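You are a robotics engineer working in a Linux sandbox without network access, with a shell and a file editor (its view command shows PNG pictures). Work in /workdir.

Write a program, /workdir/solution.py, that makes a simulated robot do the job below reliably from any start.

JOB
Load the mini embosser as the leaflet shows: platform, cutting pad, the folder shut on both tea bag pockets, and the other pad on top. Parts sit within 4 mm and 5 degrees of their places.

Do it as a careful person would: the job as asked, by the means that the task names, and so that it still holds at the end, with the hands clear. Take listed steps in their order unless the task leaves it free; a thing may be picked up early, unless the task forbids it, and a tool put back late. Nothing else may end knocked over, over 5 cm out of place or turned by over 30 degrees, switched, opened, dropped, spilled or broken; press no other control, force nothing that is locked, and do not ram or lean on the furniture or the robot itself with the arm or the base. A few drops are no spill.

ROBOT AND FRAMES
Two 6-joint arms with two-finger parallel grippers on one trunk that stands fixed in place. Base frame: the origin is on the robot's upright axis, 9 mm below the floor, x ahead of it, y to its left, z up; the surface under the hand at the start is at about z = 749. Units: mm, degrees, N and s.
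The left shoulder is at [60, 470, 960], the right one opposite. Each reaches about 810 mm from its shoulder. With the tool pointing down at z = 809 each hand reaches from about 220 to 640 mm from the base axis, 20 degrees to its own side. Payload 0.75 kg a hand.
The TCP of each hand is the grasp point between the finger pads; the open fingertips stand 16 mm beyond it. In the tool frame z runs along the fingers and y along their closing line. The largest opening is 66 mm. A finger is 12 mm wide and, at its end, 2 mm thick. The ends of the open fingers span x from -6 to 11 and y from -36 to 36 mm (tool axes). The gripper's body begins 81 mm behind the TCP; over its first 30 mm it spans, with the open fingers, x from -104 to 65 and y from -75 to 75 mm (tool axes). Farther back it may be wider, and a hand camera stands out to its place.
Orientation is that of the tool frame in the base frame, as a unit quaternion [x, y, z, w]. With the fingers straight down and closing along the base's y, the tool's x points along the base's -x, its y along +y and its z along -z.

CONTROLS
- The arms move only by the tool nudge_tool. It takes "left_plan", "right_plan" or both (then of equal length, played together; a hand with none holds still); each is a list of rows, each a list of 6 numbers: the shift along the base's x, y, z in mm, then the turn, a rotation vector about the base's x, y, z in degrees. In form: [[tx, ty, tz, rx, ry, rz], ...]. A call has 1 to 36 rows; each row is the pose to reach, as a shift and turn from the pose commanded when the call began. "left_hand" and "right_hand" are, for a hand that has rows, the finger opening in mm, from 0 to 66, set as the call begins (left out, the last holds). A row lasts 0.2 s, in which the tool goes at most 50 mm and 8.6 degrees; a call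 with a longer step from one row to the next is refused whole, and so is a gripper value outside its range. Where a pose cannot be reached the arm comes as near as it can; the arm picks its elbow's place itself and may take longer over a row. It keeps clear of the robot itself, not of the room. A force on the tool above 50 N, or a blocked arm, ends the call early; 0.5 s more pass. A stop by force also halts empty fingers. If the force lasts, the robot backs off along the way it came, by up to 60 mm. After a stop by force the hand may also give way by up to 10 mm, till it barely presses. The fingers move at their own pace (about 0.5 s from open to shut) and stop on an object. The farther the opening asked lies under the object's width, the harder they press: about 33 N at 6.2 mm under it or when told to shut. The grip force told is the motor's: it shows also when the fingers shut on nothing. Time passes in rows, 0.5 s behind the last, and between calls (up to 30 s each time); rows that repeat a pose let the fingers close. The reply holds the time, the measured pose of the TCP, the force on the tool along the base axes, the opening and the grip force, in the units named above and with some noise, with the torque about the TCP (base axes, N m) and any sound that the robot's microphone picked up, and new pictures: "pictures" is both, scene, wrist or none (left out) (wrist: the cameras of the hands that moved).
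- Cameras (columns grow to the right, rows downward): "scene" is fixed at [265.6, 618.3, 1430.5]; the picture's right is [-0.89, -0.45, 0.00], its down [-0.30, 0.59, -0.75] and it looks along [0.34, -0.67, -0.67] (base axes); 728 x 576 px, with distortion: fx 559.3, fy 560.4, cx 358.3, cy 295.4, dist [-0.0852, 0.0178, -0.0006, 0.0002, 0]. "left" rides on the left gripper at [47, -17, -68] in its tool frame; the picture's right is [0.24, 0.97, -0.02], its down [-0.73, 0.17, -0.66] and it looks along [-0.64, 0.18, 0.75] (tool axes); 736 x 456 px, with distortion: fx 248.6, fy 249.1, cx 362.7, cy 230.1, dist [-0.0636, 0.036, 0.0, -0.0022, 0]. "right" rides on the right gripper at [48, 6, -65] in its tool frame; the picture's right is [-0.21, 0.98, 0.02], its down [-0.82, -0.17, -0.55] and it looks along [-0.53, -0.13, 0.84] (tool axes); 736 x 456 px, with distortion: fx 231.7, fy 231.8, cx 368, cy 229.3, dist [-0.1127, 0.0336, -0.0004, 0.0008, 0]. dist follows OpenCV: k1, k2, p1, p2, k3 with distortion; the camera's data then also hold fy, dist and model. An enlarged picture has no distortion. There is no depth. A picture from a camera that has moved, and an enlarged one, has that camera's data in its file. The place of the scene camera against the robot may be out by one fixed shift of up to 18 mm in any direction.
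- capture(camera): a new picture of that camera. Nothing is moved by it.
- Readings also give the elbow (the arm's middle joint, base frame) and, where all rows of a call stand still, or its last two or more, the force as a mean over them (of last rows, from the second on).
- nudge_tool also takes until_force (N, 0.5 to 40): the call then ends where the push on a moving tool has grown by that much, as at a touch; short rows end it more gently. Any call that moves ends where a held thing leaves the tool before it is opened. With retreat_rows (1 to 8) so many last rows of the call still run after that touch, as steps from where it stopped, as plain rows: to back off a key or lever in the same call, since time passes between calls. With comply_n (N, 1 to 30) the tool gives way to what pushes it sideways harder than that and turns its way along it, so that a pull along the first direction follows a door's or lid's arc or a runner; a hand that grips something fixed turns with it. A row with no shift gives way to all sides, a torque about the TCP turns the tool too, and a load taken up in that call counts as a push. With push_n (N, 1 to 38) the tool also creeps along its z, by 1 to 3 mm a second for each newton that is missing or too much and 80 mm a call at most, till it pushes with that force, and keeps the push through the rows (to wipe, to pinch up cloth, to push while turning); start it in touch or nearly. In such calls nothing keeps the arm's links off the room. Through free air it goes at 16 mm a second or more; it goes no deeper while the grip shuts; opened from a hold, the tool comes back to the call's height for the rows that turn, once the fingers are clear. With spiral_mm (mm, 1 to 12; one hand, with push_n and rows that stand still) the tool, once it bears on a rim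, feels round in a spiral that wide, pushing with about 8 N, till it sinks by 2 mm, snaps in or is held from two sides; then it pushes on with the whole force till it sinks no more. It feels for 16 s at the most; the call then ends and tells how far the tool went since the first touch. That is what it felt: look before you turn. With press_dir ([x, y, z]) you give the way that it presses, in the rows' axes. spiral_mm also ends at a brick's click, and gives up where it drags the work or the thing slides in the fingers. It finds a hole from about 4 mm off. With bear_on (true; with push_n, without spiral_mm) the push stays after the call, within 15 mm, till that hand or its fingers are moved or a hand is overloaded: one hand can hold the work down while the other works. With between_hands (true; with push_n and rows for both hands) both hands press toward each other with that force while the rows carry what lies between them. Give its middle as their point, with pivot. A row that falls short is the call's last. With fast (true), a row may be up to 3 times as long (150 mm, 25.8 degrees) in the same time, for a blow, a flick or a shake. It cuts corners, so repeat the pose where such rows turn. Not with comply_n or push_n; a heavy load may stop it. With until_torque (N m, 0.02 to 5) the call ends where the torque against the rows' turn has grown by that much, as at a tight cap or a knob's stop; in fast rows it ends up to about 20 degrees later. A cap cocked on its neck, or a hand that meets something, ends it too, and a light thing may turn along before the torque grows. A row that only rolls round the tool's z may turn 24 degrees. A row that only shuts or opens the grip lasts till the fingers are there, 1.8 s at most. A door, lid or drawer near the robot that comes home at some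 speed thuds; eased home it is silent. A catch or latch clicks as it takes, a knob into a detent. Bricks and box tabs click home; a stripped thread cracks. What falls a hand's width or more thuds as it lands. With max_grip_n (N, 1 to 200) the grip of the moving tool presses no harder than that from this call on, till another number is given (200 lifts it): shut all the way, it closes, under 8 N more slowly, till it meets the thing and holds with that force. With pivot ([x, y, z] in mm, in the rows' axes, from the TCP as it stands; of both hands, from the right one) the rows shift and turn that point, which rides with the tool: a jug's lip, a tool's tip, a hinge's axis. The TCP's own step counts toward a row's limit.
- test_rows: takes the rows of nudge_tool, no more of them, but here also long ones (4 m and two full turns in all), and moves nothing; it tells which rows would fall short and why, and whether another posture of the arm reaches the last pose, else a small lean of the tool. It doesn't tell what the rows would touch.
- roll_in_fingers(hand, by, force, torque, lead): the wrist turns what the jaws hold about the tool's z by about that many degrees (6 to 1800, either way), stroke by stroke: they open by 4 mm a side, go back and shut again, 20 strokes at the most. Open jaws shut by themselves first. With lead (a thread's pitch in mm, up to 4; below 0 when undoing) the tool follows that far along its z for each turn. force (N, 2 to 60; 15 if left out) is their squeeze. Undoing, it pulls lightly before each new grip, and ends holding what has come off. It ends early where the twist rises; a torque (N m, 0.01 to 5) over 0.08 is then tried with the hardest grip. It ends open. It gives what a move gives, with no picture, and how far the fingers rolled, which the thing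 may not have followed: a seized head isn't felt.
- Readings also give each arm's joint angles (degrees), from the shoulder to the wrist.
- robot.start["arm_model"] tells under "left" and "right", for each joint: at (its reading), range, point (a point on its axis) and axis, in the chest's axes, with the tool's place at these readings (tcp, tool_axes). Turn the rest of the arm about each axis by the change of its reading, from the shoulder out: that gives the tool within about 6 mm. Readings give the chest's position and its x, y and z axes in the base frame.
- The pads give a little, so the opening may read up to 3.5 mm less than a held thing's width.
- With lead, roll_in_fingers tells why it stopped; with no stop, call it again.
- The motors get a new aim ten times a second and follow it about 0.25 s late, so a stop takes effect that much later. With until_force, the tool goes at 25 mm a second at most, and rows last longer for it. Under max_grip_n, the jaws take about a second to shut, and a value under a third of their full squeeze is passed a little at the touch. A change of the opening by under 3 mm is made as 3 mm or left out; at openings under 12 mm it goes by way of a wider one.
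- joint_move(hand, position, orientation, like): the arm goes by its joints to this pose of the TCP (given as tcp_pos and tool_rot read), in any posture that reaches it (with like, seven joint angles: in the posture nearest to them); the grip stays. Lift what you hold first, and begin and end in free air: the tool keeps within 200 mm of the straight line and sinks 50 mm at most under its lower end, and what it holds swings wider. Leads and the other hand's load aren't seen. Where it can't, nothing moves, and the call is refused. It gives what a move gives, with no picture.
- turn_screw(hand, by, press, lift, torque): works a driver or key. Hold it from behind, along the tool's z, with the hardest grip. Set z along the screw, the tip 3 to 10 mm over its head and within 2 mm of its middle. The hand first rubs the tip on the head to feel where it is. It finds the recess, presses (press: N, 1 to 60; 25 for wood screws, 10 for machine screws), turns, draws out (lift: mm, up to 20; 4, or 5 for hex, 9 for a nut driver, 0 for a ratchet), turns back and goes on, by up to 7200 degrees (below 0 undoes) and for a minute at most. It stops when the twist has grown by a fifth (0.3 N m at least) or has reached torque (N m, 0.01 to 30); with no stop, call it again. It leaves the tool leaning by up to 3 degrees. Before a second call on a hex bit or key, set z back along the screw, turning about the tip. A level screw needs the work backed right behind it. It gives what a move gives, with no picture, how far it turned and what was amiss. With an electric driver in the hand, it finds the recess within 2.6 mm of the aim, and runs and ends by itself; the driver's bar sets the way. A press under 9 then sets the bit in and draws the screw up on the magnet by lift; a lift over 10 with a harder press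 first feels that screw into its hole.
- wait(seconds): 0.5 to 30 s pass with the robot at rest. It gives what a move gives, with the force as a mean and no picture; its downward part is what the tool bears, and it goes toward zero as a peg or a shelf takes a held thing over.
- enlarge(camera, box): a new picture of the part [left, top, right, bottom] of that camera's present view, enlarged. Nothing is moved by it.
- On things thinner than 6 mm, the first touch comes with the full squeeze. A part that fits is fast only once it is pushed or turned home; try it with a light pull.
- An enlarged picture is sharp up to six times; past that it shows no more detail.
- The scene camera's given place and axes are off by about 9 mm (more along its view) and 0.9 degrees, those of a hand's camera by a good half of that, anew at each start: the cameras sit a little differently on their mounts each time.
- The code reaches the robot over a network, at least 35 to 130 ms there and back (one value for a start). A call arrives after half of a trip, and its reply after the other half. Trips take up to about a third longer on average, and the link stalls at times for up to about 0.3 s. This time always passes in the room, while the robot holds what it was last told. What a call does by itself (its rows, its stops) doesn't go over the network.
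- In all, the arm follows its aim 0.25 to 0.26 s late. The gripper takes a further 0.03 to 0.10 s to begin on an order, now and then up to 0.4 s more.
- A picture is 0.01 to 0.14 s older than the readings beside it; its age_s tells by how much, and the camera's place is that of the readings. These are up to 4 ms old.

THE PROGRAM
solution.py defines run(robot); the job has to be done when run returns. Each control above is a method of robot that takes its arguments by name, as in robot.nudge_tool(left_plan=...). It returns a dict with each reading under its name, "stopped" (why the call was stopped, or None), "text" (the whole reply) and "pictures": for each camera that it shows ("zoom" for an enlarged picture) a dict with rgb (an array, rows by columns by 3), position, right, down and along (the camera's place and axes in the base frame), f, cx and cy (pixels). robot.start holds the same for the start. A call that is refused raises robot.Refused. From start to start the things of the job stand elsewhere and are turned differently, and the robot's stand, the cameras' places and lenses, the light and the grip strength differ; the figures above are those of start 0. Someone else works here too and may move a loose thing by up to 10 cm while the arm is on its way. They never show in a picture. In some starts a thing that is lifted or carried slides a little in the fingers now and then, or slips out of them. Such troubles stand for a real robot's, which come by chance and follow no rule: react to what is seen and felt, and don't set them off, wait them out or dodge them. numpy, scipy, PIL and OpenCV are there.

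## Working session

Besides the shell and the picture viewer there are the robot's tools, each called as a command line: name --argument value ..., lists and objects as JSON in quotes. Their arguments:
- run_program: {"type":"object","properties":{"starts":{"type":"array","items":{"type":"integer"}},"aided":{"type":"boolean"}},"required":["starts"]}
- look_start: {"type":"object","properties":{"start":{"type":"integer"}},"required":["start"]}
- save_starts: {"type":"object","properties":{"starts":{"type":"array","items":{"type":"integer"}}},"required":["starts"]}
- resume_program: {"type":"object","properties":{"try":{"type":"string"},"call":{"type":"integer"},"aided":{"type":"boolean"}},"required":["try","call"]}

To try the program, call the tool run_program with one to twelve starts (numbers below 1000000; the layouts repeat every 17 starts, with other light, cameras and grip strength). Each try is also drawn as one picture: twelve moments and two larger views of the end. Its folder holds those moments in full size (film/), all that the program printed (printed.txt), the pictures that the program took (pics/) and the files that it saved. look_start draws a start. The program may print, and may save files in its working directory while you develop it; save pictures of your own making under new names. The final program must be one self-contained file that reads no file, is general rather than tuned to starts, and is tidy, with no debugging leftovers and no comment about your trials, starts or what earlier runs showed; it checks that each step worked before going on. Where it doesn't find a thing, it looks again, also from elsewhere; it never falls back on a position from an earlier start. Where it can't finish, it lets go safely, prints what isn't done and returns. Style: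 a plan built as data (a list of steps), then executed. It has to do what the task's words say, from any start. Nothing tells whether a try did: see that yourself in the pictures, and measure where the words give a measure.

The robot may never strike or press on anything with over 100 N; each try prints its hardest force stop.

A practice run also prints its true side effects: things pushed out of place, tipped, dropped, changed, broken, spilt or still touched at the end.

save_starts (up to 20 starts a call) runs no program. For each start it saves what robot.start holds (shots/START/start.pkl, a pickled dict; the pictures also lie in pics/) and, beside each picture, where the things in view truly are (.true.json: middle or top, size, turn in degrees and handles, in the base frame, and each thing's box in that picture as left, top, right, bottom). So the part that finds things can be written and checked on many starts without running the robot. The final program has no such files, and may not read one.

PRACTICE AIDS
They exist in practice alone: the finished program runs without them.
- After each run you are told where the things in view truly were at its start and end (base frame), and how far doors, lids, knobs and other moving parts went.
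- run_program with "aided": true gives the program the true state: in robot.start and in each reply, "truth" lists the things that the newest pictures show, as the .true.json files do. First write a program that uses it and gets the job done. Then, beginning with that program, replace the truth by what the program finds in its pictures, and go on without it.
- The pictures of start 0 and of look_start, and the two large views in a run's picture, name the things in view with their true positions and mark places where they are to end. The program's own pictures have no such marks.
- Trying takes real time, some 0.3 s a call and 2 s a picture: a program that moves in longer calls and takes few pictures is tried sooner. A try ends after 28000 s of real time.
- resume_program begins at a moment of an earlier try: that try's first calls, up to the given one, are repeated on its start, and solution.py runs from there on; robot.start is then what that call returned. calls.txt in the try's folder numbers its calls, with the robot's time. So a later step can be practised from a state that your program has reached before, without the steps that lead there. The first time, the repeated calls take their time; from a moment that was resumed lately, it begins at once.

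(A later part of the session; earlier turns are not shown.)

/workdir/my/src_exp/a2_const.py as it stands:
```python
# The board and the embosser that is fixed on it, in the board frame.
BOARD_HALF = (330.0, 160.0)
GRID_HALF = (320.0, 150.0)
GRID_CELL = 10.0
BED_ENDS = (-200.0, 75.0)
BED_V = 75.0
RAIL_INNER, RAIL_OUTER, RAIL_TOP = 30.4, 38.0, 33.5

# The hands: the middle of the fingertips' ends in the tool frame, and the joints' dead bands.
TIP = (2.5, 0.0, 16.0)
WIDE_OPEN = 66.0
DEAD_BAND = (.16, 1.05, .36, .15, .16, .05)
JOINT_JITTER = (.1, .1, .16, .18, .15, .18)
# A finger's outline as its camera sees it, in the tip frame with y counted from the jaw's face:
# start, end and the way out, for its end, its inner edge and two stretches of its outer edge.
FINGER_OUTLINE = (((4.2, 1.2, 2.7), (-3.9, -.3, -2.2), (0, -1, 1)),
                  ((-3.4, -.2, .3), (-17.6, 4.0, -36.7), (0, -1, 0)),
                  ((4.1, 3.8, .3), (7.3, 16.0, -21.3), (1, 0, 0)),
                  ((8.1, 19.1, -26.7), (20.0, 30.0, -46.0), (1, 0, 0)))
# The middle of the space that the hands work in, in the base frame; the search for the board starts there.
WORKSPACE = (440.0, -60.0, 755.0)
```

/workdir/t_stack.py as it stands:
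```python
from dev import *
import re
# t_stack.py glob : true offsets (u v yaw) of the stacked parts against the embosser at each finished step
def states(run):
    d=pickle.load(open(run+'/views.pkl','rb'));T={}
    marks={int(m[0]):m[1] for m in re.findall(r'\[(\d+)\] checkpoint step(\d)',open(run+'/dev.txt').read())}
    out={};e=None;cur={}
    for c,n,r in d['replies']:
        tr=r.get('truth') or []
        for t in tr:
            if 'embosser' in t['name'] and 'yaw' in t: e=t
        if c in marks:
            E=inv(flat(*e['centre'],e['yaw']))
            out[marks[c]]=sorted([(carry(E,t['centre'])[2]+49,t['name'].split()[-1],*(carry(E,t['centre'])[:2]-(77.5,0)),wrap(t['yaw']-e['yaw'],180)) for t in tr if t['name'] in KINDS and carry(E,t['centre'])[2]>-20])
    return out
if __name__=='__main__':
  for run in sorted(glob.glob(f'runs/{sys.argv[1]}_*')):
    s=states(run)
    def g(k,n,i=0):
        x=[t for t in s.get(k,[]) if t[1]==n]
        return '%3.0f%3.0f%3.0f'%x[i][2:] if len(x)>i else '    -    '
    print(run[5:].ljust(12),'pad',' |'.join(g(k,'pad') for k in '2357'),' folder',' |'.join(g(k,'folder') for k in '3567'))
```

```bash
cd /workdir && cat src/a_head.py src/a2_const.py src/g_arm.py
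```

```text
"""Loads the mini embosser: platform, pad, open folder, two pockets, flap shut, top pad.

Lengths are in mm and angles in degrees. Poses are 4 x 4 matrices. The board frame has its
origin in the middle of the project board's top, u (x) along the embosser toward its infeed
end, v (y) away from the robot and z up. The hand cameras find their own pose in that frame
from the board's printed grid, which makes up for the arms' loose readings.
"""
from collections import defaultdict
from contextlib import suppress
from copy import copy
from functools import cached_property
from itertools import cycle, product
from typing import Callable, NamedTuple

import cv2
import numpy as np
from scipy.optimize import nnls
from scipy.spatial.transform import Rotation

# The board and the plan of the embosser on it, in the board frame.
BOARD_HALF = (330.0, 160.0)
GRID_HALF = (320.0, 150.0)
GRID_CELL = 10.0
BED_ENDS = (-200.0, 75.0)
BED_V = 75.0
STACK_U = 15.0
RAIL_INNER, RAIL_OUTER, RAIL_TOP = 30.4, 38.0, 33.5
COVER_LIP = (-62.7, BED_V, 62.0)
# The embosser's bed, housing and crank as boxes, each by its lowest and its highest corner.
EMBOSSER = (((-200, 37, 0), (75, 113, 33.5)), ((-115, 25, 0), (-55, 125, 98)), ((-130, -25, 50), (-72, 25, 80)))
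# The pairs of sticks that raise thin parts off the board: their middle, half their distance and half their length.
STANDS = {"cutting pad": ((220, 3, 50, 25), (220, -100, 50, 25)), "pocket": ((40, -110, 15, 18), (-75, -110, 15, 18))}
STICK_TOP = 10.0
STICKS = tuple(((u + side * apart - 4, v - half, 0), (u + side * apart + 4, v + half, STICK_TOP))
               for stands in STANDS.values() for u, v, apart, half in stands for side in (-1, 1))
STICK_CORNER = (-284.0, -146.0)     # the near left corner of the sticks that bear the folder
LEAFLET = ((-330, 215, 0), (290, 400, 260))
STAND = ((-300, -600, 0), (173, 600, 840))      # the robot's own, in the base frame

# The hands: the middle of the fingertips' ends in the tool frame, and the joints' dead bands.
TIP = (2.5, 0.0, 16.0)
HEEL = (-5.6, 0.0, .15)     # in the tip frame: the fingers' lowest corner while the hand leans
WIDE_OPEN = 66.0
SOFT_GRIP, FULL_GRIP = 4, 200       # limits of the squeeze; under the soft one the jaws close slowly
DEAD_BAND = (.16, 1.05, .36, .15, .16, .05)
JOINT_JITTER = (.1, .1, .16, .18, .15, .18)
# What stands out farthest from the hand, in the tip frame: a bracket, the camera, the jaws' rail.
HAND = [(x, side * y, z) for side in (-1, 1)
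        for x, y, z in ((-104, 25, -116), (-60, 25, -97), (65, 35, -70), *product((-25, 25), (75,), (-97, -113)))]
# How a finger widens from its end, with y counted from the jaw's face.
FINGER_BACK = ((0, 4, 0), (-8, 16, -21), (7, 16, -21), (-15, 30, -46), (20, 30, -46))
FINGER_END = ((6, 0), (3, 0), (0, 0), (-3, 0), (-6, 0), (-7, -4), (-8, -8), (-9, -12))     # its rim, as x and z
# A finger's outline as its camera sees it, in the tip frame with y counted from the jaw's face:
# start, end and the way out, for its end, its inner edge and two stretches of its outer edge.
FINGER_OUTLINE = (((4.2, 1.2, 2.7), (-3.9, -.3, -2.2), (0, -1, 1)),
                  ((-3.4, -.2, .3), (-17.6, 4.0, -36.7), (0, -1, 0)),
                  ((4.1, 3.8, .3), (7.3, 16.0, -21.3), (1, 0, 0)),
                  ((8.1, 19.1, -26.7), (20.0, 30.0, -46.0), (1, 0, 0)))
# The middle of the space that the hands work in, in the base frame; the search for the board starts there.
WORKSPACE = (440.0, -60.0, 755.0)

# ---------------------------------------------------------------- moving an arm

class Trouble(Exception):
    """A step did not go as planned."""


class Missing(Trouble):
    """A part is nowhere on the board."""


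class OutOfReach(Trouble):
    """None of the ways to do something suits the arm."""


def first_of(ways):
    for way in ways:
        return way
    raise OutOfReach("it is out of the arm's reach")


def cut_short(reply):
    """Why a move ended early, if it did."""
    return reply["stopped"] or ("out of reach" if "out of reach" in reply["text"] else None)


def tip_pose(place, yaw=0.0, lean=0.0, roll=0.0):
    """Fingers down and closing along v, camera toward -u; lean takes the wrist toward +u, roll toward -v."""
    return pose(place, rot((0, 0, yaw)) @ rot((roll, 0, 0)) @ np.diag([-1.0, 1, -1]) @ rot((0, lean, 0)))


def line_of(start, end, step, turn):
    """Poses from one to the other, the first left out."""
    way = between(start, end)
    count = int(max(1, np.ceil(norm(way[:3]) / step), np.ceil(norm(way[3:]) / turn)))
    return [moved(start, way * (i + 1) / count) for i in range(count)]


class Arm:
    """One arm, steered by the true pose of its fingertips in the board frame."""

    def __init__(self, robot, side):
        self.robot, self.side = robot, side
        self.chain = Chain(robot.start, side)
        self.read(robot.start)
        view = View(robot.start["pictures"][side])
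        self.focal = view.focal[0]
        self.sight = unit(view.rays(np.mgrid[:view.rows:2, :view.cols:2][::-1].reshape(2, -1).T + .5)).astype(np.float32)
        self.sight = self.sight.reshape((view.rows + 1) // 2, -1, 3)
        self.model = Calibration(self.chain, flat(*WORKSPACE, -90), inv(self.tool @ pose(TIP)) @ view.told)
        self.command = self.joints + self.chain.sag(self.joints)
        self.heading = np.zeros(6)
        self.berth = 3.0        # that the hand gives the robot's stand
        # For each joint: its steady lag, its dead band and its passing jitter, with their covariance.
        self.servo = np.c_[np.zeros(6), DEAD_BAND, np.zeros(6)]
        self.servo_doubt = np.array([np.diag([.4, .03 + .12 * band, jitter]) ** 2
                                     for band, jitter in zip(DEAD_BAND, JOINT_JITTER)])

    def read(self, reply):
        side = self.side
        self.tool = pose(reply[side + "_tcp_pos"], Rotation.from_quat(reply[side + "_tool_rot"]).as_matrix())
        self.joints = self.chain.solve(self.tool, np.array(reply[side + "_joint angles"], float)[self.chain.real])[0]
        self.opening = float(reply[side + "_opening"])
        self.squeeze = float(reply[side + "_grip_force"])

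    @property
    def tip(self):
        return self.model.tip(self.joints)

    @property
    def headroom(self):
        """The angle from the fingertips up to the top edge of the camera's picture."""
        to_tips, to_edge = inv(self.model.mount)[:3, 3], self.sight[0, self.sight.shape[1] // 2]
        return np.degrees(np.arctan2(*to_tips[1:]) - np.arctan2(*to_edge[1:]))

    def posture(self, goal):
        """The joints for a pose, with elbow up and wrist unflipped; None if it is out of easy reach."""
        tool = inv(self.model.base) @ goal
        shoulder = self.chain.points[1]
        hand = norm(self.chain.tool[:3, 3] - self.chain.points[4]) + TIP[2]
        reach = tool[:3, 3] - tool[:3, 2] * hand - shoulder
        if norm(reach) > 602:
            return None
        swing = np.degrees(np.arctan2(reach[1], reach[0]))
        seed = np.array([swing * self.chain.axes[0, 2], 35, 80, 0, 66, 0])
        first = self.model.tip(seed)
        first_axes = rot(np.degrees(np.cross(first[:3, 2], goal[:3, 2]))) @ first[:3, :3]
        spin = self.chain.links(seed)[2][5] @ self.chain.forward(seed)[:3, 2]
        seed[5] = spin * yaw_of(first_axes.T @ goal[:3, :3])
        joints, miss = seed, 0.0
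        for via in line_of(self.model.tip(seed), goal, 100, 20):
            joints, miss = self.model.joints_for(via, joints)
        joints[5] = wrap(joints[5])
        return joints if miss < .1 and self.easy(joints, 1.5) else None

    def room(self, margin):
        """The joints' least and greatest angles, with neither elbow nor wrist stretched straight."""
        low, high = (self.chain.limits + (margin, -margin)).T
        low[[2, 4]] = 20 + 5 * margin, 6 + 5 * margin
        return low, high

    def easy(self, joints, margin):
        return bool(inside(joints, self.room(margin)))

    def route(self, joints, goals, step=25.0, turn=6.0, margin=0.0):
        """The joints along straight lines through the poses, or None if the arm cannot follow them."""
        path, here = [], self.model.tip(joints)
        for goal in goals:
            for via in line_of(here, goal, step, turn):
                last, (joints, miss) = joints, self.model.joints_for(via, joints)
                if miss > 1 or not self.easy(joints, margin) or np.abs(joints - last).max() > 40:
                    return None
                path.append(joints)
            here = goal
        return path

    def can_pass(self, first, *others):
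        joints = self.posture(first)
        return joints is not None and self.route(joints, others, margin=1.2) is not None

    def move(self, *goals, step=25.0, turn=6.0, grip=None, look=False):
        """Goes through the poses along straight lines; gives a picture from the end if asked to look."""
        path = self.route(self.joints, goals, step, turn)
        if path is None:
            raise Trouble(f"the {self.side} arm cannot reach {np.round(goals[-1][:3, 3])}")
        return self.follow(path, grip, look)

    def press(self, goal):
        """A slow move in touch with something, which tells nothing about the joints' own lag."""
        servo = self.servo.copy()
        self.move(goal, step=2.5, turn=2)
        self.servo = servo

    def draw_back(self, *way):
        """Shifts the hand out of a tight spot; where it cannot go straight, it turns a little."""
        goal, path = shifted(self.tip, *way), [self.joints]
        for via in line_of(self.tip, goal, 15, 6):
            path.append(np.clip(self.model.joints_to(via[:3, 3], path[-1]), *self.room(.3)))
        self.follow(self.route(self.joints, [goal], 15) or path[1:], None, False)

    def swing(self, goal, floor=0.0, grip=None, look=False):
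        """Goes to a pose by the joints, so that the wrist unwinds; the tips keep above `floor` on the way."""
        end = self.posture(goal)
        if end is None:
            raise Trouble(f"the {self.side} arm cannot reach {np.round(goal[:3, 3])}")
        start, origin = self.joints, self.tip[:3, 3]
        count = int(max(2, np.abs(end - start).max() / 6, norm(goal[:3, 3] - origin) / 25)) + 1
        path = []
        for share in np.linspace(0, 1, count + 1)[1:]:
            joints = start + (end - start) * share
            place = origin + (goal[:3, 3] - origin) * share
            place[2] = max(place[2], min(floor, goal[2, 3] + 40 * count * (1 - share)))
            straight = self.model.joints_to(place, joints)
            path.append(straight if self.easy(straight, 0) else joints)
        return self.follow(path, grip, look)

    def follow(self, path, grip, look):
        """Plays joint angles, leading each joint by its dead band."""
        if np.abs(path[-1] - ([self.joints] + path)[-2]).max() > 1:
            before = ([self.joints] + path)[-2]
            path = path[:-1] + [before + (path[-1] - before) * share for share in (.55, .85, 1)]
        commands, heading, last = [], self.heading, self.joints
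        for count, joints in enumerate(path):
            turned = np.where(np.abs(joints - last) > .04, np.sign(joints - last), heading)
            lead = self.servo[:, 0] + self.servo[:, 1] * turned + self.servo[:, 2] * .75 * .9 ** count
            if np.abs(turned - heading)[1] > .5:
                commands.append(last + self.chain.sag(last) + lead - .15 * self.servo[:, 1] * turned)
            commands.append(joints + self.chain.sag(joints) + lead)
            heading, last = turned, np.where(np.abs(joints - last) > .04, joints, last)
        start = self.joints
        reply = self.send(commands, grip, look)
        self.learn(heading, start, len(path))
        return self.picture(reply) if look else None

    def send(self, commands, grip, look):
        side, reply, options = self.side, None, {}
        poses, here = [], self.chain.forward(self.command)
        for command in commands:
            poses += line_of(here, self.chain.forward(command), 45, 7)
            here = poses[-1]
        poses.append(here)
        if grip is not None:
            options[side + "_hand"] = float(np.clip(grip, 0, WIDE_OPEN))
        origin = self.chain.forward(self.command)
        while poses:
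            rows = []
            while poses and len(rows) < 36 and (not rows or norm(np.array(rows[-1][3:])) < 100):
                here = poses.pop(0)
                rows.append(between(origin, here).tolist())
            if look and not poses:
                options["pictures"] = "wrist"
            reply = self.call(rows, **options)
            origin = here
            if cut_short(reply):
                raise Trouble(f"the {side} arm did not get there: {cut_short(reply)}")
        self.command = commands[-1]
        return reply

    def learn(self, heading, start, rows):
        """Updates each joint's lag and dead band from where it came to rest."""
        lag = self.command - self.joints - self.chain.sag(self.joints)
        travel = self.joints - start
        fade = .75 * .9 ** (rows - 1)
        for j in range(6):
            decay = np.diag([1, 1, fade])
            state = decay @ self.servo[j]
            drift = min(.03 + .012 * np.abs(travel).max(), .3)
            doubt = decay @ self.servo_doubt[j] @ decay + np.diag(
                [drift ** 2, (.25 * drift * DEAD_BAND[j]) ** 2, JOINT_JITTER[j] ** 2 * (1 - fade ** 2)])
            slack = (lag[j] - state[0] - state[2]) / state[1]
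            self.heading[j] = heading[j] if abs(travel[j]) > .05 or rows > 3 else np.clip(slack, -1, 1)
            if abs(self.heading[j]) == 1:
                row = np.array([1, self.heading[j], 1])
                gain = doubt @ row / (row @ doubt @ row + .04 ** 2)
                state = state + gain * (lag[j] - row @ state)
                doubt = doubt - np.outer(gain, row @ doubt)
            state[1] = np.clip(state[1], .5 * DEAD_BAND[j], 1.6 * DEAD_BAND[j])
            self.servo[j], self.servo_doubt[j] = state, doubt

    def settle(self, goal, within=(1.0, .6, .7), tries=7, spare=0.0):
        """Corrects the pose till it is within these distances (along, across the jaws, up) of the goal.

        It may stay higher by `spare`, so that it does not bear on what it touches.
        """
        across = unit(goal[:3, 1] * (1, 1, 0))
        axes = np.array([np.cross(across, (0, 0, 1)), across, (0, 0, 1)])
        for attempt in range(tries + 1):
            aim = shifted(goal, z=np.clip(self.tip[2, 3] - goal[2, 3], 0, spare))
            miss = between(self.tip, aim)
            off = max((np.abs(axes @ miss[:3]) / within).max(), abs(miss[5]) / within[1], norm(miss[3:]) / (2 * within[1]))
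            if off < 1 + .08 * attempt or attempt == tries:
                return
            self.move(aim, step=8)

    def jaws(self, opening, **options):
        """Sets the fingers and waits for them."""
        self.call([[0.0] * 6] * 2, **{self.side + "_hand": float(opening)}, **options)

    def call(self, rows, **options):
        """One call of nudge_tool. If it is cut short, the robot takes the pose that it has got to as its command."""
        try:
            reply = self.robot.nudge_tool(**{self.side + "_plan": rows}, **options)
        except self.robot.Refused as refusal:
            raise Trouble(f"a move of the {self.side} arm was refused: {refusal}") from refusal
        self.read(reply)
        if cut_short(reply):
            self.berth += 3 * (not reply["stopped"])
            self.command = self.joints + self.chain.sag(self.joints) + self.servo[:, 0]
            self.servo_doubt[:, 0, 0] += 1
            self.heading = np.zeros(6)
        return reply

    def look(self):
        return self.picture(self.robot.capture(camera=self.side))

    def picture(self, reply):
        """The hand camera's view with its pose in the board frame; each one also betters the calibration."""
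        view = View(reply["pictures"][self.side])
        view.opening = self.opening
        view.clear = ~cv2.resize(self.finger_mask().astype(np.uint8), (view.cols, view.rows),
                                 interpolation=cv2.INTER_NEAREST).astype(bool)
        found = find_camera(view, self.model.camera(self.joints)[0], self.model.doubt(self.joints))
        if found is not None:
            self.model.add(self.joints, *found)
        view.located, view.joints = found is not None, self.joints
        view.frame, view.tip = self.model.camera(self.joints)[0], self.tip
        return view

    def finger_mask(self):
        to_camera = inv(self.model.mount)
        margin = .012 if self.model.finger_sightings else .05
        mask = np.zeros(self.sight.shape[:2], bool)
        for side in (-1, 1):
            within = []
            for start, end, outward in FINGER_OUTLINE:
                start, end, out = carry(to_camera, (np.array([start, end, np.add(start, outward)])
                                                    + (0, self.opening / 2, 0)) * (1, side, 1))
                normal = unit(np.cross(start, end))
                within.append(self.sight @ (normal * np.sign(normal @ out)).astype(np.float32) < margin)
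            mask |= within[0] & within[1] & (within[2] | within[3])
        return mask
```

```bash
cd /workdir && cat src/i_bench.py src/k_folder.py
```

```text
# ---------------------------------------------------------------- looking round the board

FROM_ABOVE = (0, 12, 24, 36)        # by how much a look may come from the robot's side, the best first
HEADROOM = 31       # the least angle that a look takes in beyond its point


class Bench:
    """Both arms, what is in their way, and where the loose parts were last seen."""

    # Where each hand looks from at first, as (u, v, z, yaw, lean, roll), the postures well apart.
    ROUNDS = {"left": ((-235, -100, 130, 180, 30, 0), (-260, -60, 100, 140, 15, 0), (-235, -100, 110, 90, 10, 0),
                       (-235, -110, 100, 10, 0, 0), (-235, -100, 90, 190, 30, 15), (-235, -115, 70, 180, 35, 0)),
              "right": ((220, -50, 130, 0, 30, 0), (240, 100, 120, 0, 30, 15), (180, 20, 110, 90, 0, 0),
                        (50, 50, 130, -10, 45, 15), (-60, -100, 100, 0, 40, 10), (40, -100, 80, 0, 35, 0),
                        (220, -60, 70, 0, 42, 0))}

    def __init__(self, robot):
        self.left, self.right = Arm(robot, "left"), Arm(robot, "right")
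        self.loose = defaultdict(list)      # for each kind, the poses of those that still lie about
        self.laid = defaultdict(list)       # and of those on the stack
        self.bed = np.eye(4)    # the embosser's frame: the board's, shifted along with the embosser
        self.looks = defaultdict(list)      # at the stack, one before each step with that kind
        self.mishaps = defaultdict(int)     # with each kind; they call for more views
        self.detours = cycle(((0, 0, 0), (30, 55, 30), (-40, -25, 30)))
        self.flap_up = False
        self.holder = None      # while a part is held: the arm, where it may let go, and its least opening

    @property
    def contents(self):
        """The poses of the folder's base and of the pockets on it."""
        return self.laid[FOLDER] + self.laid[POCKET]

    def note_laid(self, kind, frame):
        self.laid[kind].append(frame)
        del self.loose[kind][:1]

    def note_shift(self, shift):
        """The folder has moved, with the pockets in it."""
        for kind in (FOLDER, POCKET):
            self.laid[kind] = [shift @ frame for frame in self.laid[kind]]

    @staticmethod
    def floor_under(kind, frame, tip, margin):
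        """How low the fingers may go beside a part."""
        fingers = carry(tip, [(x, side * (kind.width / 2 + out), z)
                              for (x, z), side, out in product(FINGER_END, (-1, 1), (2, 9))])
        if inside(fingers * (1, 1, 0), EMBOSSER[0], 4).any():
            return max(frame[2, 3] - kind.thickness + .3, RAIL_TOP + 1)
        on_stick = any(inside(fingers.clip((-np.inf, -np.inf, 1)), stick, margin).any() for stick in STICKS)
        return on_stick * STICK_TOP - .5

    def let_go(self, kind):
        """After a mishap: puts back what a hand may still hold, opens the hands and draws them back."""
        self.mishaps[kind] += 1
        if self.holder is not None:
            (arm, put_back, least), self.holder = self.holder, None
            self.loose[kind].insert(0, arm.tip)
            if arm.opening > least:
                with suppress(Trouble):
                    arm.swing(shifted(put_back, z=15), arm.tip[2, 3] + 10)
                    arm.move(put_back, step=8)
        for arm in (self.right, self.left):
            with suppress(Trouble):
                arm.jaws(min(arm.opening + 12, WIDE_OPEN))
                arm.draw_back(*((0, 0, 15) - 25 * arm.tip[:3, 2]))
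        self.park(self.left)

    def obstacles(self):
        top = max((frame[2, 3] for frames in self.laid.values() for frame in frames), default=0)
        boxes = [*EMBOSSER, LEAFLET, ((-400, -400, -50), (500, 400, 8)),
                 ((STACK_U - 73, BED_V - 29, 0), (STACK_U + 73, BED_V + 29, top))]
        if self.flap_up:
            boxes.append(((STACK_U - 68, BED_V + 25, 0), (STACK_U + 68, BED_V + 34, top + 59)))
        return boxes

    def highest(self, start, end, radius):
        """The top of the highest thing on the board within that radius of a straight way."""
        way = np.linspace(start[:2, 3], end[:2, 3], 20)
        return max(high[2] for low, high in self.obstacles()
                   if (low, high) != LEAFLET and norm(way - way.clip(low[:2], high[:2])).min() < radius)

    def fits(self, arm, tip):
        """Whether the arm can take a pose with its hand touching nothing. The robot itself goes by its readings."""
        joints = None if any(inside(carry(tip, HAND), box, 5).any() for box in self.obstacles()) else arm.posture(tip)
        return joints is not None and not any(inside(carry(hand, HAND), STAND, margin).any() for hand, margin in (
            (inv(arm.model.base) @ tip, 0), (arm.chain.forward(joints) @ pose(TIP), arm.berth)))

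    @staticmethod
    def grazes_embosser(tip, opening):
        back = np.add(FINGER_BACK, (0, opening / 2, 0))
        fingers = carry(tip, np.vstack([back, back * (1, -1, 1)])).clip((-np.inf, -np.inf, 1))
        return any(inside(fingers, box).any() for box in EMBOSSER)

    def follow_board(self, view):
        """Makes up for the loose board having been shifted, as a view of it shows."""
        found = find_camera(view, view.frame, (15, 3))
        shift = np.eye(4) if found is None else levelled(found[0] @ inv(view.frame), 0)
        if norm(shift[:2, 3]) > .9 or abs(yaw_of(shift)) > .4:
            view.frame = shift @ view.frame
            for arm in (self.left, self.right):
                arm.model.shift_board(shift)

    def travel(self, arm, goal, **options):
        """Takes an empty hand to a pose, high over whatever stands on its way."""
        here = arm.tip
        if norm(between(here, goal)[:2]) < 40 and norm(between(here, goal)[3:]) < 25 and not self.near_embosser(goal):
            return arm.move(goal, **options)
        floor = 125 if self.near_embosser(here) or self.near_embosser(goal) else 65
        if here[2, 3] < floor - 15:
            arm.draw_back(0, -10, floor - 10 - here[2, 3])
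        return arm.swing(goal, floor, **options)

    @staticmethod
    def near_embosser(frame):
        return frame[1, 3] > -10 and -260 < frame[0, 3] < 135

    def look_at(self, arm, point, farther=0.0, rolls=FROM_ABOVE):
        """A view of a point between the open fingers, from above or by one of these angles toward the robot."""
        yaw, side = (0, 1) if arm is self.right else (180, -1)
        askew = max(0, side * np.degrees(unit(arm.model.mount[:3, 3])[1]))
        for roll, lean in product(rolls, (42, 30, 15, 0)):
            axes = tip_pose((0, 0, 0), yaw, lean, side * (roll + askew))[:3, :3]
            upward = unit(axes @ arm.model.mount[:3, 3])
            height = max(55, .48 * arm.focal - 95) + farther
            if self.near_embosser(pose(point)):
                height = max(height, (122 - point[2]) / upward[2])
            ahead = np.radians(max(0, HEADROOM - arm.headroom)) * (height + norm(arm.model.mount[:3, 3]))
            goal = pose(point + upward * height - (side * ahead, 0, 0), axes)
            if self.fits(arm, goal):
                return self.travel(arm, goal, grip=WIDE_OPEN, look=True)
        raise Trouble(f"the {arm.side} hand cannot look at {np.round(point)}")

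    def inspect(self, rolls=FROM_ABOVE):
        """A view of the stack in the embosser's frame; it also tells where board and embosser stand now."""
        view = self.look_at(self.right, (STACK_U, BED_V, 50.0), rolls=rolls)
        self.follow_board(view)
        if rolls == FROM_ABOVE:
            seen = see_bed(view, self.bed)
            if seen is None:
                seen = see_bed(self.look_at(self.right, (STACK_U + 10, BED_V, 50.0), 70), self.bed)
            if seen is None:
                raise Trouble("the embosser is not to be seen")
            self.bed = seen
        view.frame = inv(self.bed) @ view.frame
        return view

    def go_round(self, arm, detour):
        """Views of one hand's side of the board; the first round also calibrates the arm."""
        stops = [tip_pose(np.add(stop[:3], detour), *stop[3:]) for stop in self.ROUNDS[arm.side]]
        toward_middle = -np.sign(stops[0][0, 3])
        for along, across in ((60, 60), (120, 40), (40, 0), (-20, 90), (60, 130), (140, 110)):
            first = shifted(stops[0], toward_middle * along, across, 25)
            if not arm.model.sightings and arm.posture(first) is not None:
                arm.swing(first, 150, grip=WIDE_OPEN, look=True)
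        if not arm.model.sightings:
            raise Trouble(f"the {arm.side} hand's camera does not find the board")
        views = [arm.swing(stop, 125, grip=WIDE_OPEN, look=True) for stop in stops if arm.posture(stop) is not None]
        arm.model.add_fingers(views)
        return views

    def survey(self):
        """Looks over the whole board, each time from other places, and notes where the loose parts lie."""
        detour = next(self.detours)
        self.park(self.right)
        views = self.go_round(self.left, detour)
        self.park(self.left)
        self.loose[FOLDER] = self.lying(views, FOLDER, (-170, -20), (200, 180))
        views = self.go_round(self.right, detour)
        for kind in (PLATFORM, PAD, POCKET):
            self.loose[kind] = self.lying(views, kind, (110, 0), (280, 200))

    def park(self, arm):
        if arm.model.sightings:
            self.travel(arm, tip_pose((-340, -70, 180), 160, 10) if arm is self.left else tip_pose((170, -70, 170), 0, 25))

    def lying(self, views, kind, middle, half, levels=()):
        """The parts of a kind that show in a region, but for those already laid."""
        frames = search(views, kind, middle, half, sorted({kind.thickness, max(kind.thickness, 12), *levels}))
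        return [frame for frame in frames if all(norm(between(frame, other)[:2]) > 20 for other in self.laid[kind])]

    def find(self, arm, kind):
        """Goes and looks for a loose part, first where one was last seen; gives its pose and the views."""
        for again in (False, True):
            if again:
                self.survey()
            while self.loose[kind]:
                last, views = self.loose[kind][0], []
                point = np.r_[last[:2, 3], min(last[2, 3], 25)]
                levels = (30, 45) if self.near_embosser(last) else ()
                for aside, farther, half in ((0, 0, 110), (45, 20, 150), (-20, 70, 190)):
                    views.append(self.look_at(arm, point + (aside, 0, 0), farther))
                    frames = self.lying(views, kind, point[:2], (half, half), levels)
                    if frames and len(views) > self.mishaps[kind] % 3:
                        self.loose[kind][0] = min(frames, key=lambda frame: norm(frame[:2, 3] - point[:2]))
                        return self.loose[kind][0], views
                self.loose[kind].pop(0)
        raise Missing(f"no {kind.name} is to be seen")


# ---------------------------------------------------------------- the folder

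# The right hand's pose when it pinches the flap, seen from the hinge with y along the flap.
FLAP_PINCH = turned((-90, 0, 0)) @ tip_pose((30, 2, 36), 0, 47)
PINCH_Y = 11.0          # how far toward the hinge the left hand takes the base
PINCHED = .45          # the least opening that the jaws read with half of the folder between them
PINCH_SLIP = 5.0        # how far the base slides out of the fingers as they turn it into their line
# The hinge's way (y, z, x) as the folder is laid. The rail bends the hanging base back; then the base's free edge
# comes down on top of the pad, whose edge it would otherwise push along.
HINGE_WAY = ((-21, 25, 8), (-30, 48, 6), (-18, 64, 4), (2, 62, 3), (8, 50, 3), (18, 46, 2), (26, 41, 1), (30, 33, 0),
             (29, 14, 0))


def check_pinch(arm):
    if not PINCHED < arm.opening < 3:
        raise Trouble(f"the {arm.side} hand does not hold the folder")


def steady_folder(bench):
    """Draws the folder well onto its sticks if it teeters on their ends, and leaves its left end standing out."""
    for _ in range(3):
        folder, _ = bench.find(bench.left, FOLDER)
        hinge = carry(folder, HINGE)[1] - STICK_CORNER[1]
        overhang = STICK_CORNER[0] - min(carry(folder, (end * FOLDER.length / 2, PINCH_Y, 0))[0] for end in (-1, 1))
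        if (hinge > 20 and overhang > 17) or tilt_of(folder) > 8 or folder[2, 3] < 8:
            break
        way = min(overhang - 21, 0), max(32 - hinge, 0)
        drag(bench, bench.left, shifted(folder, v=-way[1] / 4), way)
    bench.park(bench.left)


def scoop(bench, folder, views):
    """Pinches the base's left end with the left hand and lifts it; gives the tip's pose in the folder's frame."""
    arm, opening = bench.left, 24
    end, yaw = (1, -30) if abs(yaw_of(folder)) > 90 else (-1, 160)

    def at(inward, up, lean=56):
        axes = (levelled(folder) @ tip_pose((0, 0, 0), yaw, lean) @ flat(0, 0, 0, 90))[:3, :3]
        point = carry(folder, (end * (FOLDER.length / 2 - inward), PINCH_Y, 0)) + (0, 0, up)
        return pose(point - axes[:, 1] * opening / 2, axes)

    views.append(bench.travel(arm, at(-10, 45), grip=opening, look=True))
    folder = seen_again(views, FOLDER, folder)
    arm.move(at(-10, 2))
    arm.settle(at(-10, 2), (3, 2, 2))
    arm.move(at(-10, -10), step=5)
    arm.settle(at(-10, -10), (3, 2, 1), tries=4)
    arm.move(at(9, -10), step=4)
    for squeeze in (SOFT_GRIP, FULL_GRIP):      # gently at first, as the jaws lever the folder against its sticks
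        arm.jaws(0, max_grip_n=squeeze)
    bench.holder = arm, at(15, 2, 65), PINCHED
    x, y, _ = carry(inv(levelled(folder)), arm.tip[:3, 3])
    arm.move(at(15, 35, 65), at(20, 75, 65), step=8)
    check_pinch(arm)
    return tip_pose((x + end * PINCH_SLIP, y, -1), yaw, 90) @ flat(0, 0, 0, 90)


def hand_over(bench, held):
    """Passes the folder from the left hand, which has its base, to the right, which takes its flap."""
    left, right = bench.left, bench.right
    if held[0, 3] < 0:
        offers = [pose((u, -115, 65)) @ turned((0, 7, 0), (65, 0, 0)) for u in (-90, -60, -120)]
    else:
        offers = [pose((u, -80, 90)) @ turned((0, 0, -90), (0, -80, 0)) for u in (-110, -80, -140)]
    pinch, back = pose(HINGE) @ FLAP_PINCH, pose((0, 0, -55))
    offers = [offer for offer in offers if all(arm.posture(offer @ tip @ way) is not None
                                               for arm, tip in ((left, held), (right, pinch)) for way in (np.eye(4), back))]
    if not offers:
        raise Trouble("the hands cannot meet")
    goal = offers[0] @ held
    left.swing(goal, goal[2, 3] + 15, look=True)
    left.settle(goal, (3, 3, 3))
    check_pinch(left)
    goal = left.tip @ inv(held) @ pinch
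    right.swing(goal @ back @ back, 130, grip=40)
    right.move(goal @ back, look=True)
    right.move(goal, step=15)
    right.settle(goal, (1.5, 1.5, 1.5))
    right.jaws(0)
    check_pinch(right)
    left.jaws(30)
    bench.holder = right, flap_hold(flat(-120, -70, 14), -20), PINCHED
    left.draw_back(*left.tip[:3, :3] @ back[:3, 3])


def flap_hold(folder, roll, y=HINGE[1], z=HINGE[2], x=0.0, pinch=FLAP_PINCH):
    """The right tip's pose on the upright flap, with the hinge at that point of the folder's frame."""
    return folder @ pose((x, y, z), rot((90 + roll, 0, 0))) @ pinch


def measure_pinch(bench):
    """Shows the folder to the left hand's camera; gives the right tip's pose on the flap."""
    left, right = bench.left, bench.right
    shows = (flap_hold(flat(u, v, 80), roll) for roll, v, u in product((-45, -35), (-100, -120, -140), (-60, -40)))
    shown = first_of(show for show in shows if right.can_pass(shifted(show, z=45), show))
    left.draw_back(-70, 0, 40)
    if norm(between(right.tip, shown)[3:]) > 45:
        right.draw_back(50, 0, 150 - right.tip[2, 3])
        right.swing(shifted(shown, z=45))
    right.move(shown, look=True)
    views = []
    for roll in (30, 12):
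        check_pinch(right)
        guess = right.tip @ inv(pose(HINGE) @ FLAP_PINCH)
        views.append(bench.look_at(left, guess[:3, 3], 30, (roll, roll - 10, roll - 20)))
        folder, score = fit_part(views, FOLDER, guess, (6, 6, 1, 3, 1, 5, 0), (22, 14, 8, 5, 3))
        if score > .65:
            guess = guess @ levelled(inv(guess) @ folder, 0)
            break
    left.draw_back(-100, 20, 30)
    bench.park(left)
    return inv(guess @ pose(HINGE)) @ right.tip


def lay_folder(bench, step):
    """Lays the folder's base on the stack and leaves the flap upright, where the hinge's friction holds it.

    At the end of its reach the hand has to let the flap go leaning, and then nudges it up by its top.
    """
    arm = bench.right
    roll = first_of(roll for roll in range(3, 20) if arm.posture(flap_hold(step.place, roll, 33, 25)) is not None)
    leaning = roll > 6
    place = shifted(step.place, v=-2.5 * leaning)
    bench.park(arm)
    hand_over(bench, scoop(bench, *bench.find(bench.left, FOLDER)))
    pinch = measure_pinch(bench)

    def at(*hinge):
        return flap_hold(place, roll, *hinge, pinch=pinch)

    arm.swing(at(-140, 50, 15))
    arm.move(at(-60, 25, 8))
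    check_pinch(arm)
    arm.move(*(at(*hinge) for hinge in HINGE_WAY[:3]), step=8)
    arm.settle(at(*HINGE_WAY[2]), (3, 3, 1.5), tries=2)
    arm.move(*(at(*hinge) for hinge in HINGE_WAY[3:]), step=6, look=True)
    arm.settle(at(HINGE[1], 12), (2, 1.2, 2), tries=3)
    arm.move(at(HINGE[1], 4), step=4)
    arm.settle(at(HINGE[1], 4), (1.5, 1, .7), tries=3, spare=2)
    check_pinch(arm)
    arm.jaws(16)
    bench.holder, bench.flap_up = None, True
    if leaning:
        arm.move(*(place @ tip_pose((5, HINGE[1] + y, z), 0, 47, roll + 14) for y, z in ((2 - roll, 54), (4, 58))), step=3, turn=3)
    arm.draw_back(37, -roll / 2, 34)


def shut_flap(bench, step):
    """Leads the flap down between the open fingers.

    The far finger pushes its top edge. The near finger's end backs it lower down, as the stiff hinge would
    otherwise drag the slippery folder along. At last the flap's edge glides down that finger.
    """
    arm, folder, gap = bench.right, bench.bed @ bench.laid[FOLDER][0], 16

    def arc(along, twist, most_roll, lean):
        backed = FLAP.width + 2.3 - (gap - FLAP.thickness * np.cos(np.radians(twist))) / np.sin(np.radians(twist))
        heels = [(83.5, 46, twist)]
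        heels += [(angle, radius, min(90 - angle + twist, most_roll))
                  for angle, radius in ((89, backed), (78, backed), (66, backed), (55, 38))]
        heels += [(40, 42, min(50, most_roll)), (22, 45, 42), (12, 50, 40), (7, 54, 40), (5.5, 59, 40), (6, 68, 40)]
        poses = [folder @ tip_pose(carry(flap_pose(np.eye(4), angle), (along, radius - 28.5, 0)), 0, lean, roll)
                 @ inv(shifted(pose(HEEL), v=-gap / 2)) for angle, radius, roll in heels]
        return [shifted(poses[0], z=35), *poses]

    arcs = (arc(along, twist, most_roll, lean)
            for most_roll, along, twist, lean in product((55, 45), (-16, -4, 8), (28, 34, 40), (40, 30, 48, 20)))
    above, astride, *down = first_of(arc for arc in arcs if arm.can_pass(*arc))
    bench.travel(arm, above, grip=44, look=True)
    arm.settle(above, (3, 2, 3))
    arm.move(astride, step=8)
    arm.settle(astride, (3, 1, 1.5), tries=2)
    for opening in (30, 22, gap):
        arm.jaws(opening)
    arm.move(*down[:-3], step=4, turn=4)
    arm.settle(down[-4], (4, 3, 1), tries=2)
    arm.move(*down[-3:], step=2.5)
    bench.flap_up = False
    arm.draw_back(10, -20, 40)
```

```bash
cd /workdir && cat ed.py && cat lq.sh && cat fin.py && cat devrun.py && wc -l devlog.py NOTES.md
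```

```text
def sub(path, old, new, n=1):
    path = path if '/' in path or path.endswith('.py') else __import__('glob').glob(f'src/{path}*')[0]
    s=open(path).read(); assert s.count(old)>=1,(path,old); open(path,'w').write(s.replace(old,new) if n==0 else s.replace(old,new,n))
def fn(path, head, new):
    """replace the def/class starting with `head` (incl. indentation) up to next def at same or lower indentation"""
    import re
    path = path if '/' in path or path.endswith('.py') else __import__('glob').glob(f'src/{path}*')[0]
    s=open(path).read(); i=s.index('\n'+head)+1; ind=len(head)-len(head.lstrip())
    m=re.compile(r'\n+(?= {0,%d}\S)|\n*\Z'%ind).search(s,i+len(head))
    open(path,'w').write(s[:i]+new.strip('\n')+s[m.start():])
#!/bin/bash
# very compact log
./lg.sh $1 "${2:-.}" "pinch \|hand \[\|took\|scooped\|measured \[\|heard: thud\|CHECK [a-z]* None" | sed 's/CHECK //; s/ T\[[^]]* 7[6-9]\] t/ f/; s/stopped in row [0-9]* //; s/; the commanded.*//; s/ [45][0-9]\.[0-9]\]/]/; s/ [345][0-9]\]/]/g; s/PRINT [^:]*: /P /' | cut -c1-90 | tr '\n' '|' | sed 's/==/\n==/g'; echo
from dev import *
import re
# fin.py RUN : final true offsets (u v yaw) of all parts, from the last aided reply
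from t_stack import states
for run in sorted(glob.glob(f'runs/{sys.argv[1]}_*')):
    s=states(run)
    for k in sys.argv[2] if len(sys.argv)>2 else '8':
        x=s.get(k,[]);x=[(t[0],t[1],t[2]-31.4*np.sign(t[2])*(t[1]=="pocket"),*t[3:]) for t in x];w=max([norm(np.array(t[2:4])) for t in x]+[0])
        print(run[9:],k,' '.join('%s(%.0f %.0f %.0f)'%(t[1][:3],*t[2:]) for t in x).replace('-0 ','0 ').replace('-0)','0)'),'worst %.1f'%w)

# ---- development: log the steps against the truth (never part of the final program)
import builtins
def print(*a, **k):
    if 'file' in k: return builtins.print(*a, **k)
    say('PRINT', *a)
DEV['T'] = {}
def true_now(name, near=None):
    st = DEV['start'].get('truth')
    if not st: return ''
    b = [t for t in st if 'board' in t['name']][0]; B = inv(flat(*b['centre'], b['yaw']))
    for c, n, r in DEV['replies'][::-1]:
        ts = [t for t in r.get('truth') or [] if name in t['name']]
        if ts:
            t = ts[0] if near is None else min(ts, key=lambda t: norm(carry(B, t['centre']) - near[:3, 3]))
            return f"TRUE{carry(B, t['centre']).round()} {wrap(t['yaw'] - b['yaw']) if 'yaw' in t else ''} t{t.get('tilt', '')} {t.get('now', '')}"
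def tname(kind): return {'folder': 'embossing folder', 'shut folder': 'embossing folder'}.get(kind.name, kind.name)
def fs(f): return None if f is None else f"{f[:3, 3].round(1)} {yaw_of(f):.1f} t{tilt_of(f):.0f}"
def wrapf(name, after):
    f = globals()[name]
    def g(*a, **k):
        r = f(*a, **k); after(r, *a); return r
    g.__name__ = name; globals()[name] = g
wrapf('take', lambda r, bench, kind, lying, *a: say('took', kind.name, fs(lying), true_now(tname(kind), lying), 'open', bench.right.opening, bench.right.squeeze, 'held', r[0][:3, 3]))
wrapf('in_hand', lambda r, arm, view, kind, held, seen: say(' hand', (r[:3, 3] - held[:3, 3]).round(1), 'droop 0', fs(view.tip @ inv(r)), true_now(tname(kind), view.tip)))
wrapf('scoop', lambda r, bench, folder, *a: say('scooped', fs(folder), '->', fs(bench.left.tip @ inv(r)), true_now('embossing folder')))
wrapf('check_pinch', lambda r, arm: say(' pinch', arm.side, arm.opening, fs(arm.tip @ inv(pose(HINGE) @ FLAP_PINCH) @ pose((0, 56.3, -1))) if arm.side == 'right' else '', true_now('flap')))
wrapf('measure_pinch', lambda r, bench: say('measured', between(FLAP_PINCH, r).round(1), fs(bench.right.tip @ inv(r) @ pose((0, 28.5, -1))), true_now('flap')))
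wrapf('drag', lambda r, bench, arm, a, b, *c: say('slid', *([] if arm is bench.right else [fs(a), np.round(b), true_now('embossing folder')])))
wrapf('misfit', lambda r, bench, *a: say('misfit', between(POCKETS_PLACE, r[0] @ POCKETS_PLACE)[[0, 1, 5]].round(1), *np.round(r[1:], 2)) if a else 0)
wrapf('push_across', lambda r, bench, kind, lying, way, along: say('pushed %.0f %.1f' % (along, way)))
wrapf('push_inward', lambda r, bench, kind, lying, way: say('pushed in %.1f' % way))
wrapf('straighten_pockets', lambda r, bench: say('straightened', *[between(a, b)[[0, 1, 5]].round(1) for a, b in zip((FOLDER_PLACE, INNER_PLACE, OUTER_PLACE), bench.laid[FOLDER] + bench.laid[POCKET])]))
PLAN[7] = PLAN[7]._replace(carry_out=straighten_pockets)
for _n in ('see_part', 'see_layer', 'see_open_folder', 'see_shut_folder'):
    wrapf(_n, lambda r, bench, step, b, a: say('CHECK', step.kind.name, fs(r), true_now(tname(step.kind), step.place), true_now('flap') if bench.flap_up else '', true_now('embossing folder') if step is PLAN[-1] else ''))
PLAN = [s._replace(**{k: globals()[getattr(s, k).__name__] for k in ('act', 'check', 'mend')}) if isinstance(s, Step) else s for s in PLAN]
def save_bench(name, bench):
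    checkpoint(name, bench.left, bench.right)
    pickle.dump({k: v for k, v in dict(loose={a.name: b for a, b in bench.loose.items()}, laid={a.name: b for a, b in bench.laid.items()}, flap_up=bench.flap_up).items()}, open(name + '.bench', 'wb'))
wrapf('work_at', lambda r, bench, step: save_bench(f'step{sum(map(len, bench.laid.values()))}', bench))
def load_bench(robot, name):
    bench = Bench.__new__(Bench); K = {k.name: k for k in (PLATFORM, PAD, FOLDER, FLAP, POCKET, SHUT_FOLDER)}
    bench.left, bench.right = restore(robot, name + '.ckpt'); d = pickle.load(open(name + '.bench', 'rb'))
    bench.loose, bench.laid = (defaultdict(list, {K[a]: b for a, b in d[w].items()}) for w in ('loose', 'laid'))
    bench.flap_up = d['flap_up']; bench.holder = None; bench.detours = cycle(((30, 55, 30), (-40, -25, 30), (0, 0, 0))); bench.bed = np.eye(4); bench.looks = defaultdict(list); bench.mishaps = defaultdict(int)
    return bench
RESUME = None
def resumed(robot):
    bench = load_bench(robot, RESUME)
    for step in PLAN[2 + int(RESUME[-1]) + (RESUME[-1] > '5'):]: step.carry_out(bench)
STOP = 8
_run = run
def run(robot):
    DEV['start'] = robot.start
    del PLAN[2 + STOP + (STOP > 6) + (STOP > 5):]
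    dev_run(resumed if RESUME else _run, robot)
   66 devlog.py
   85 NOTES.md
  151 total
```

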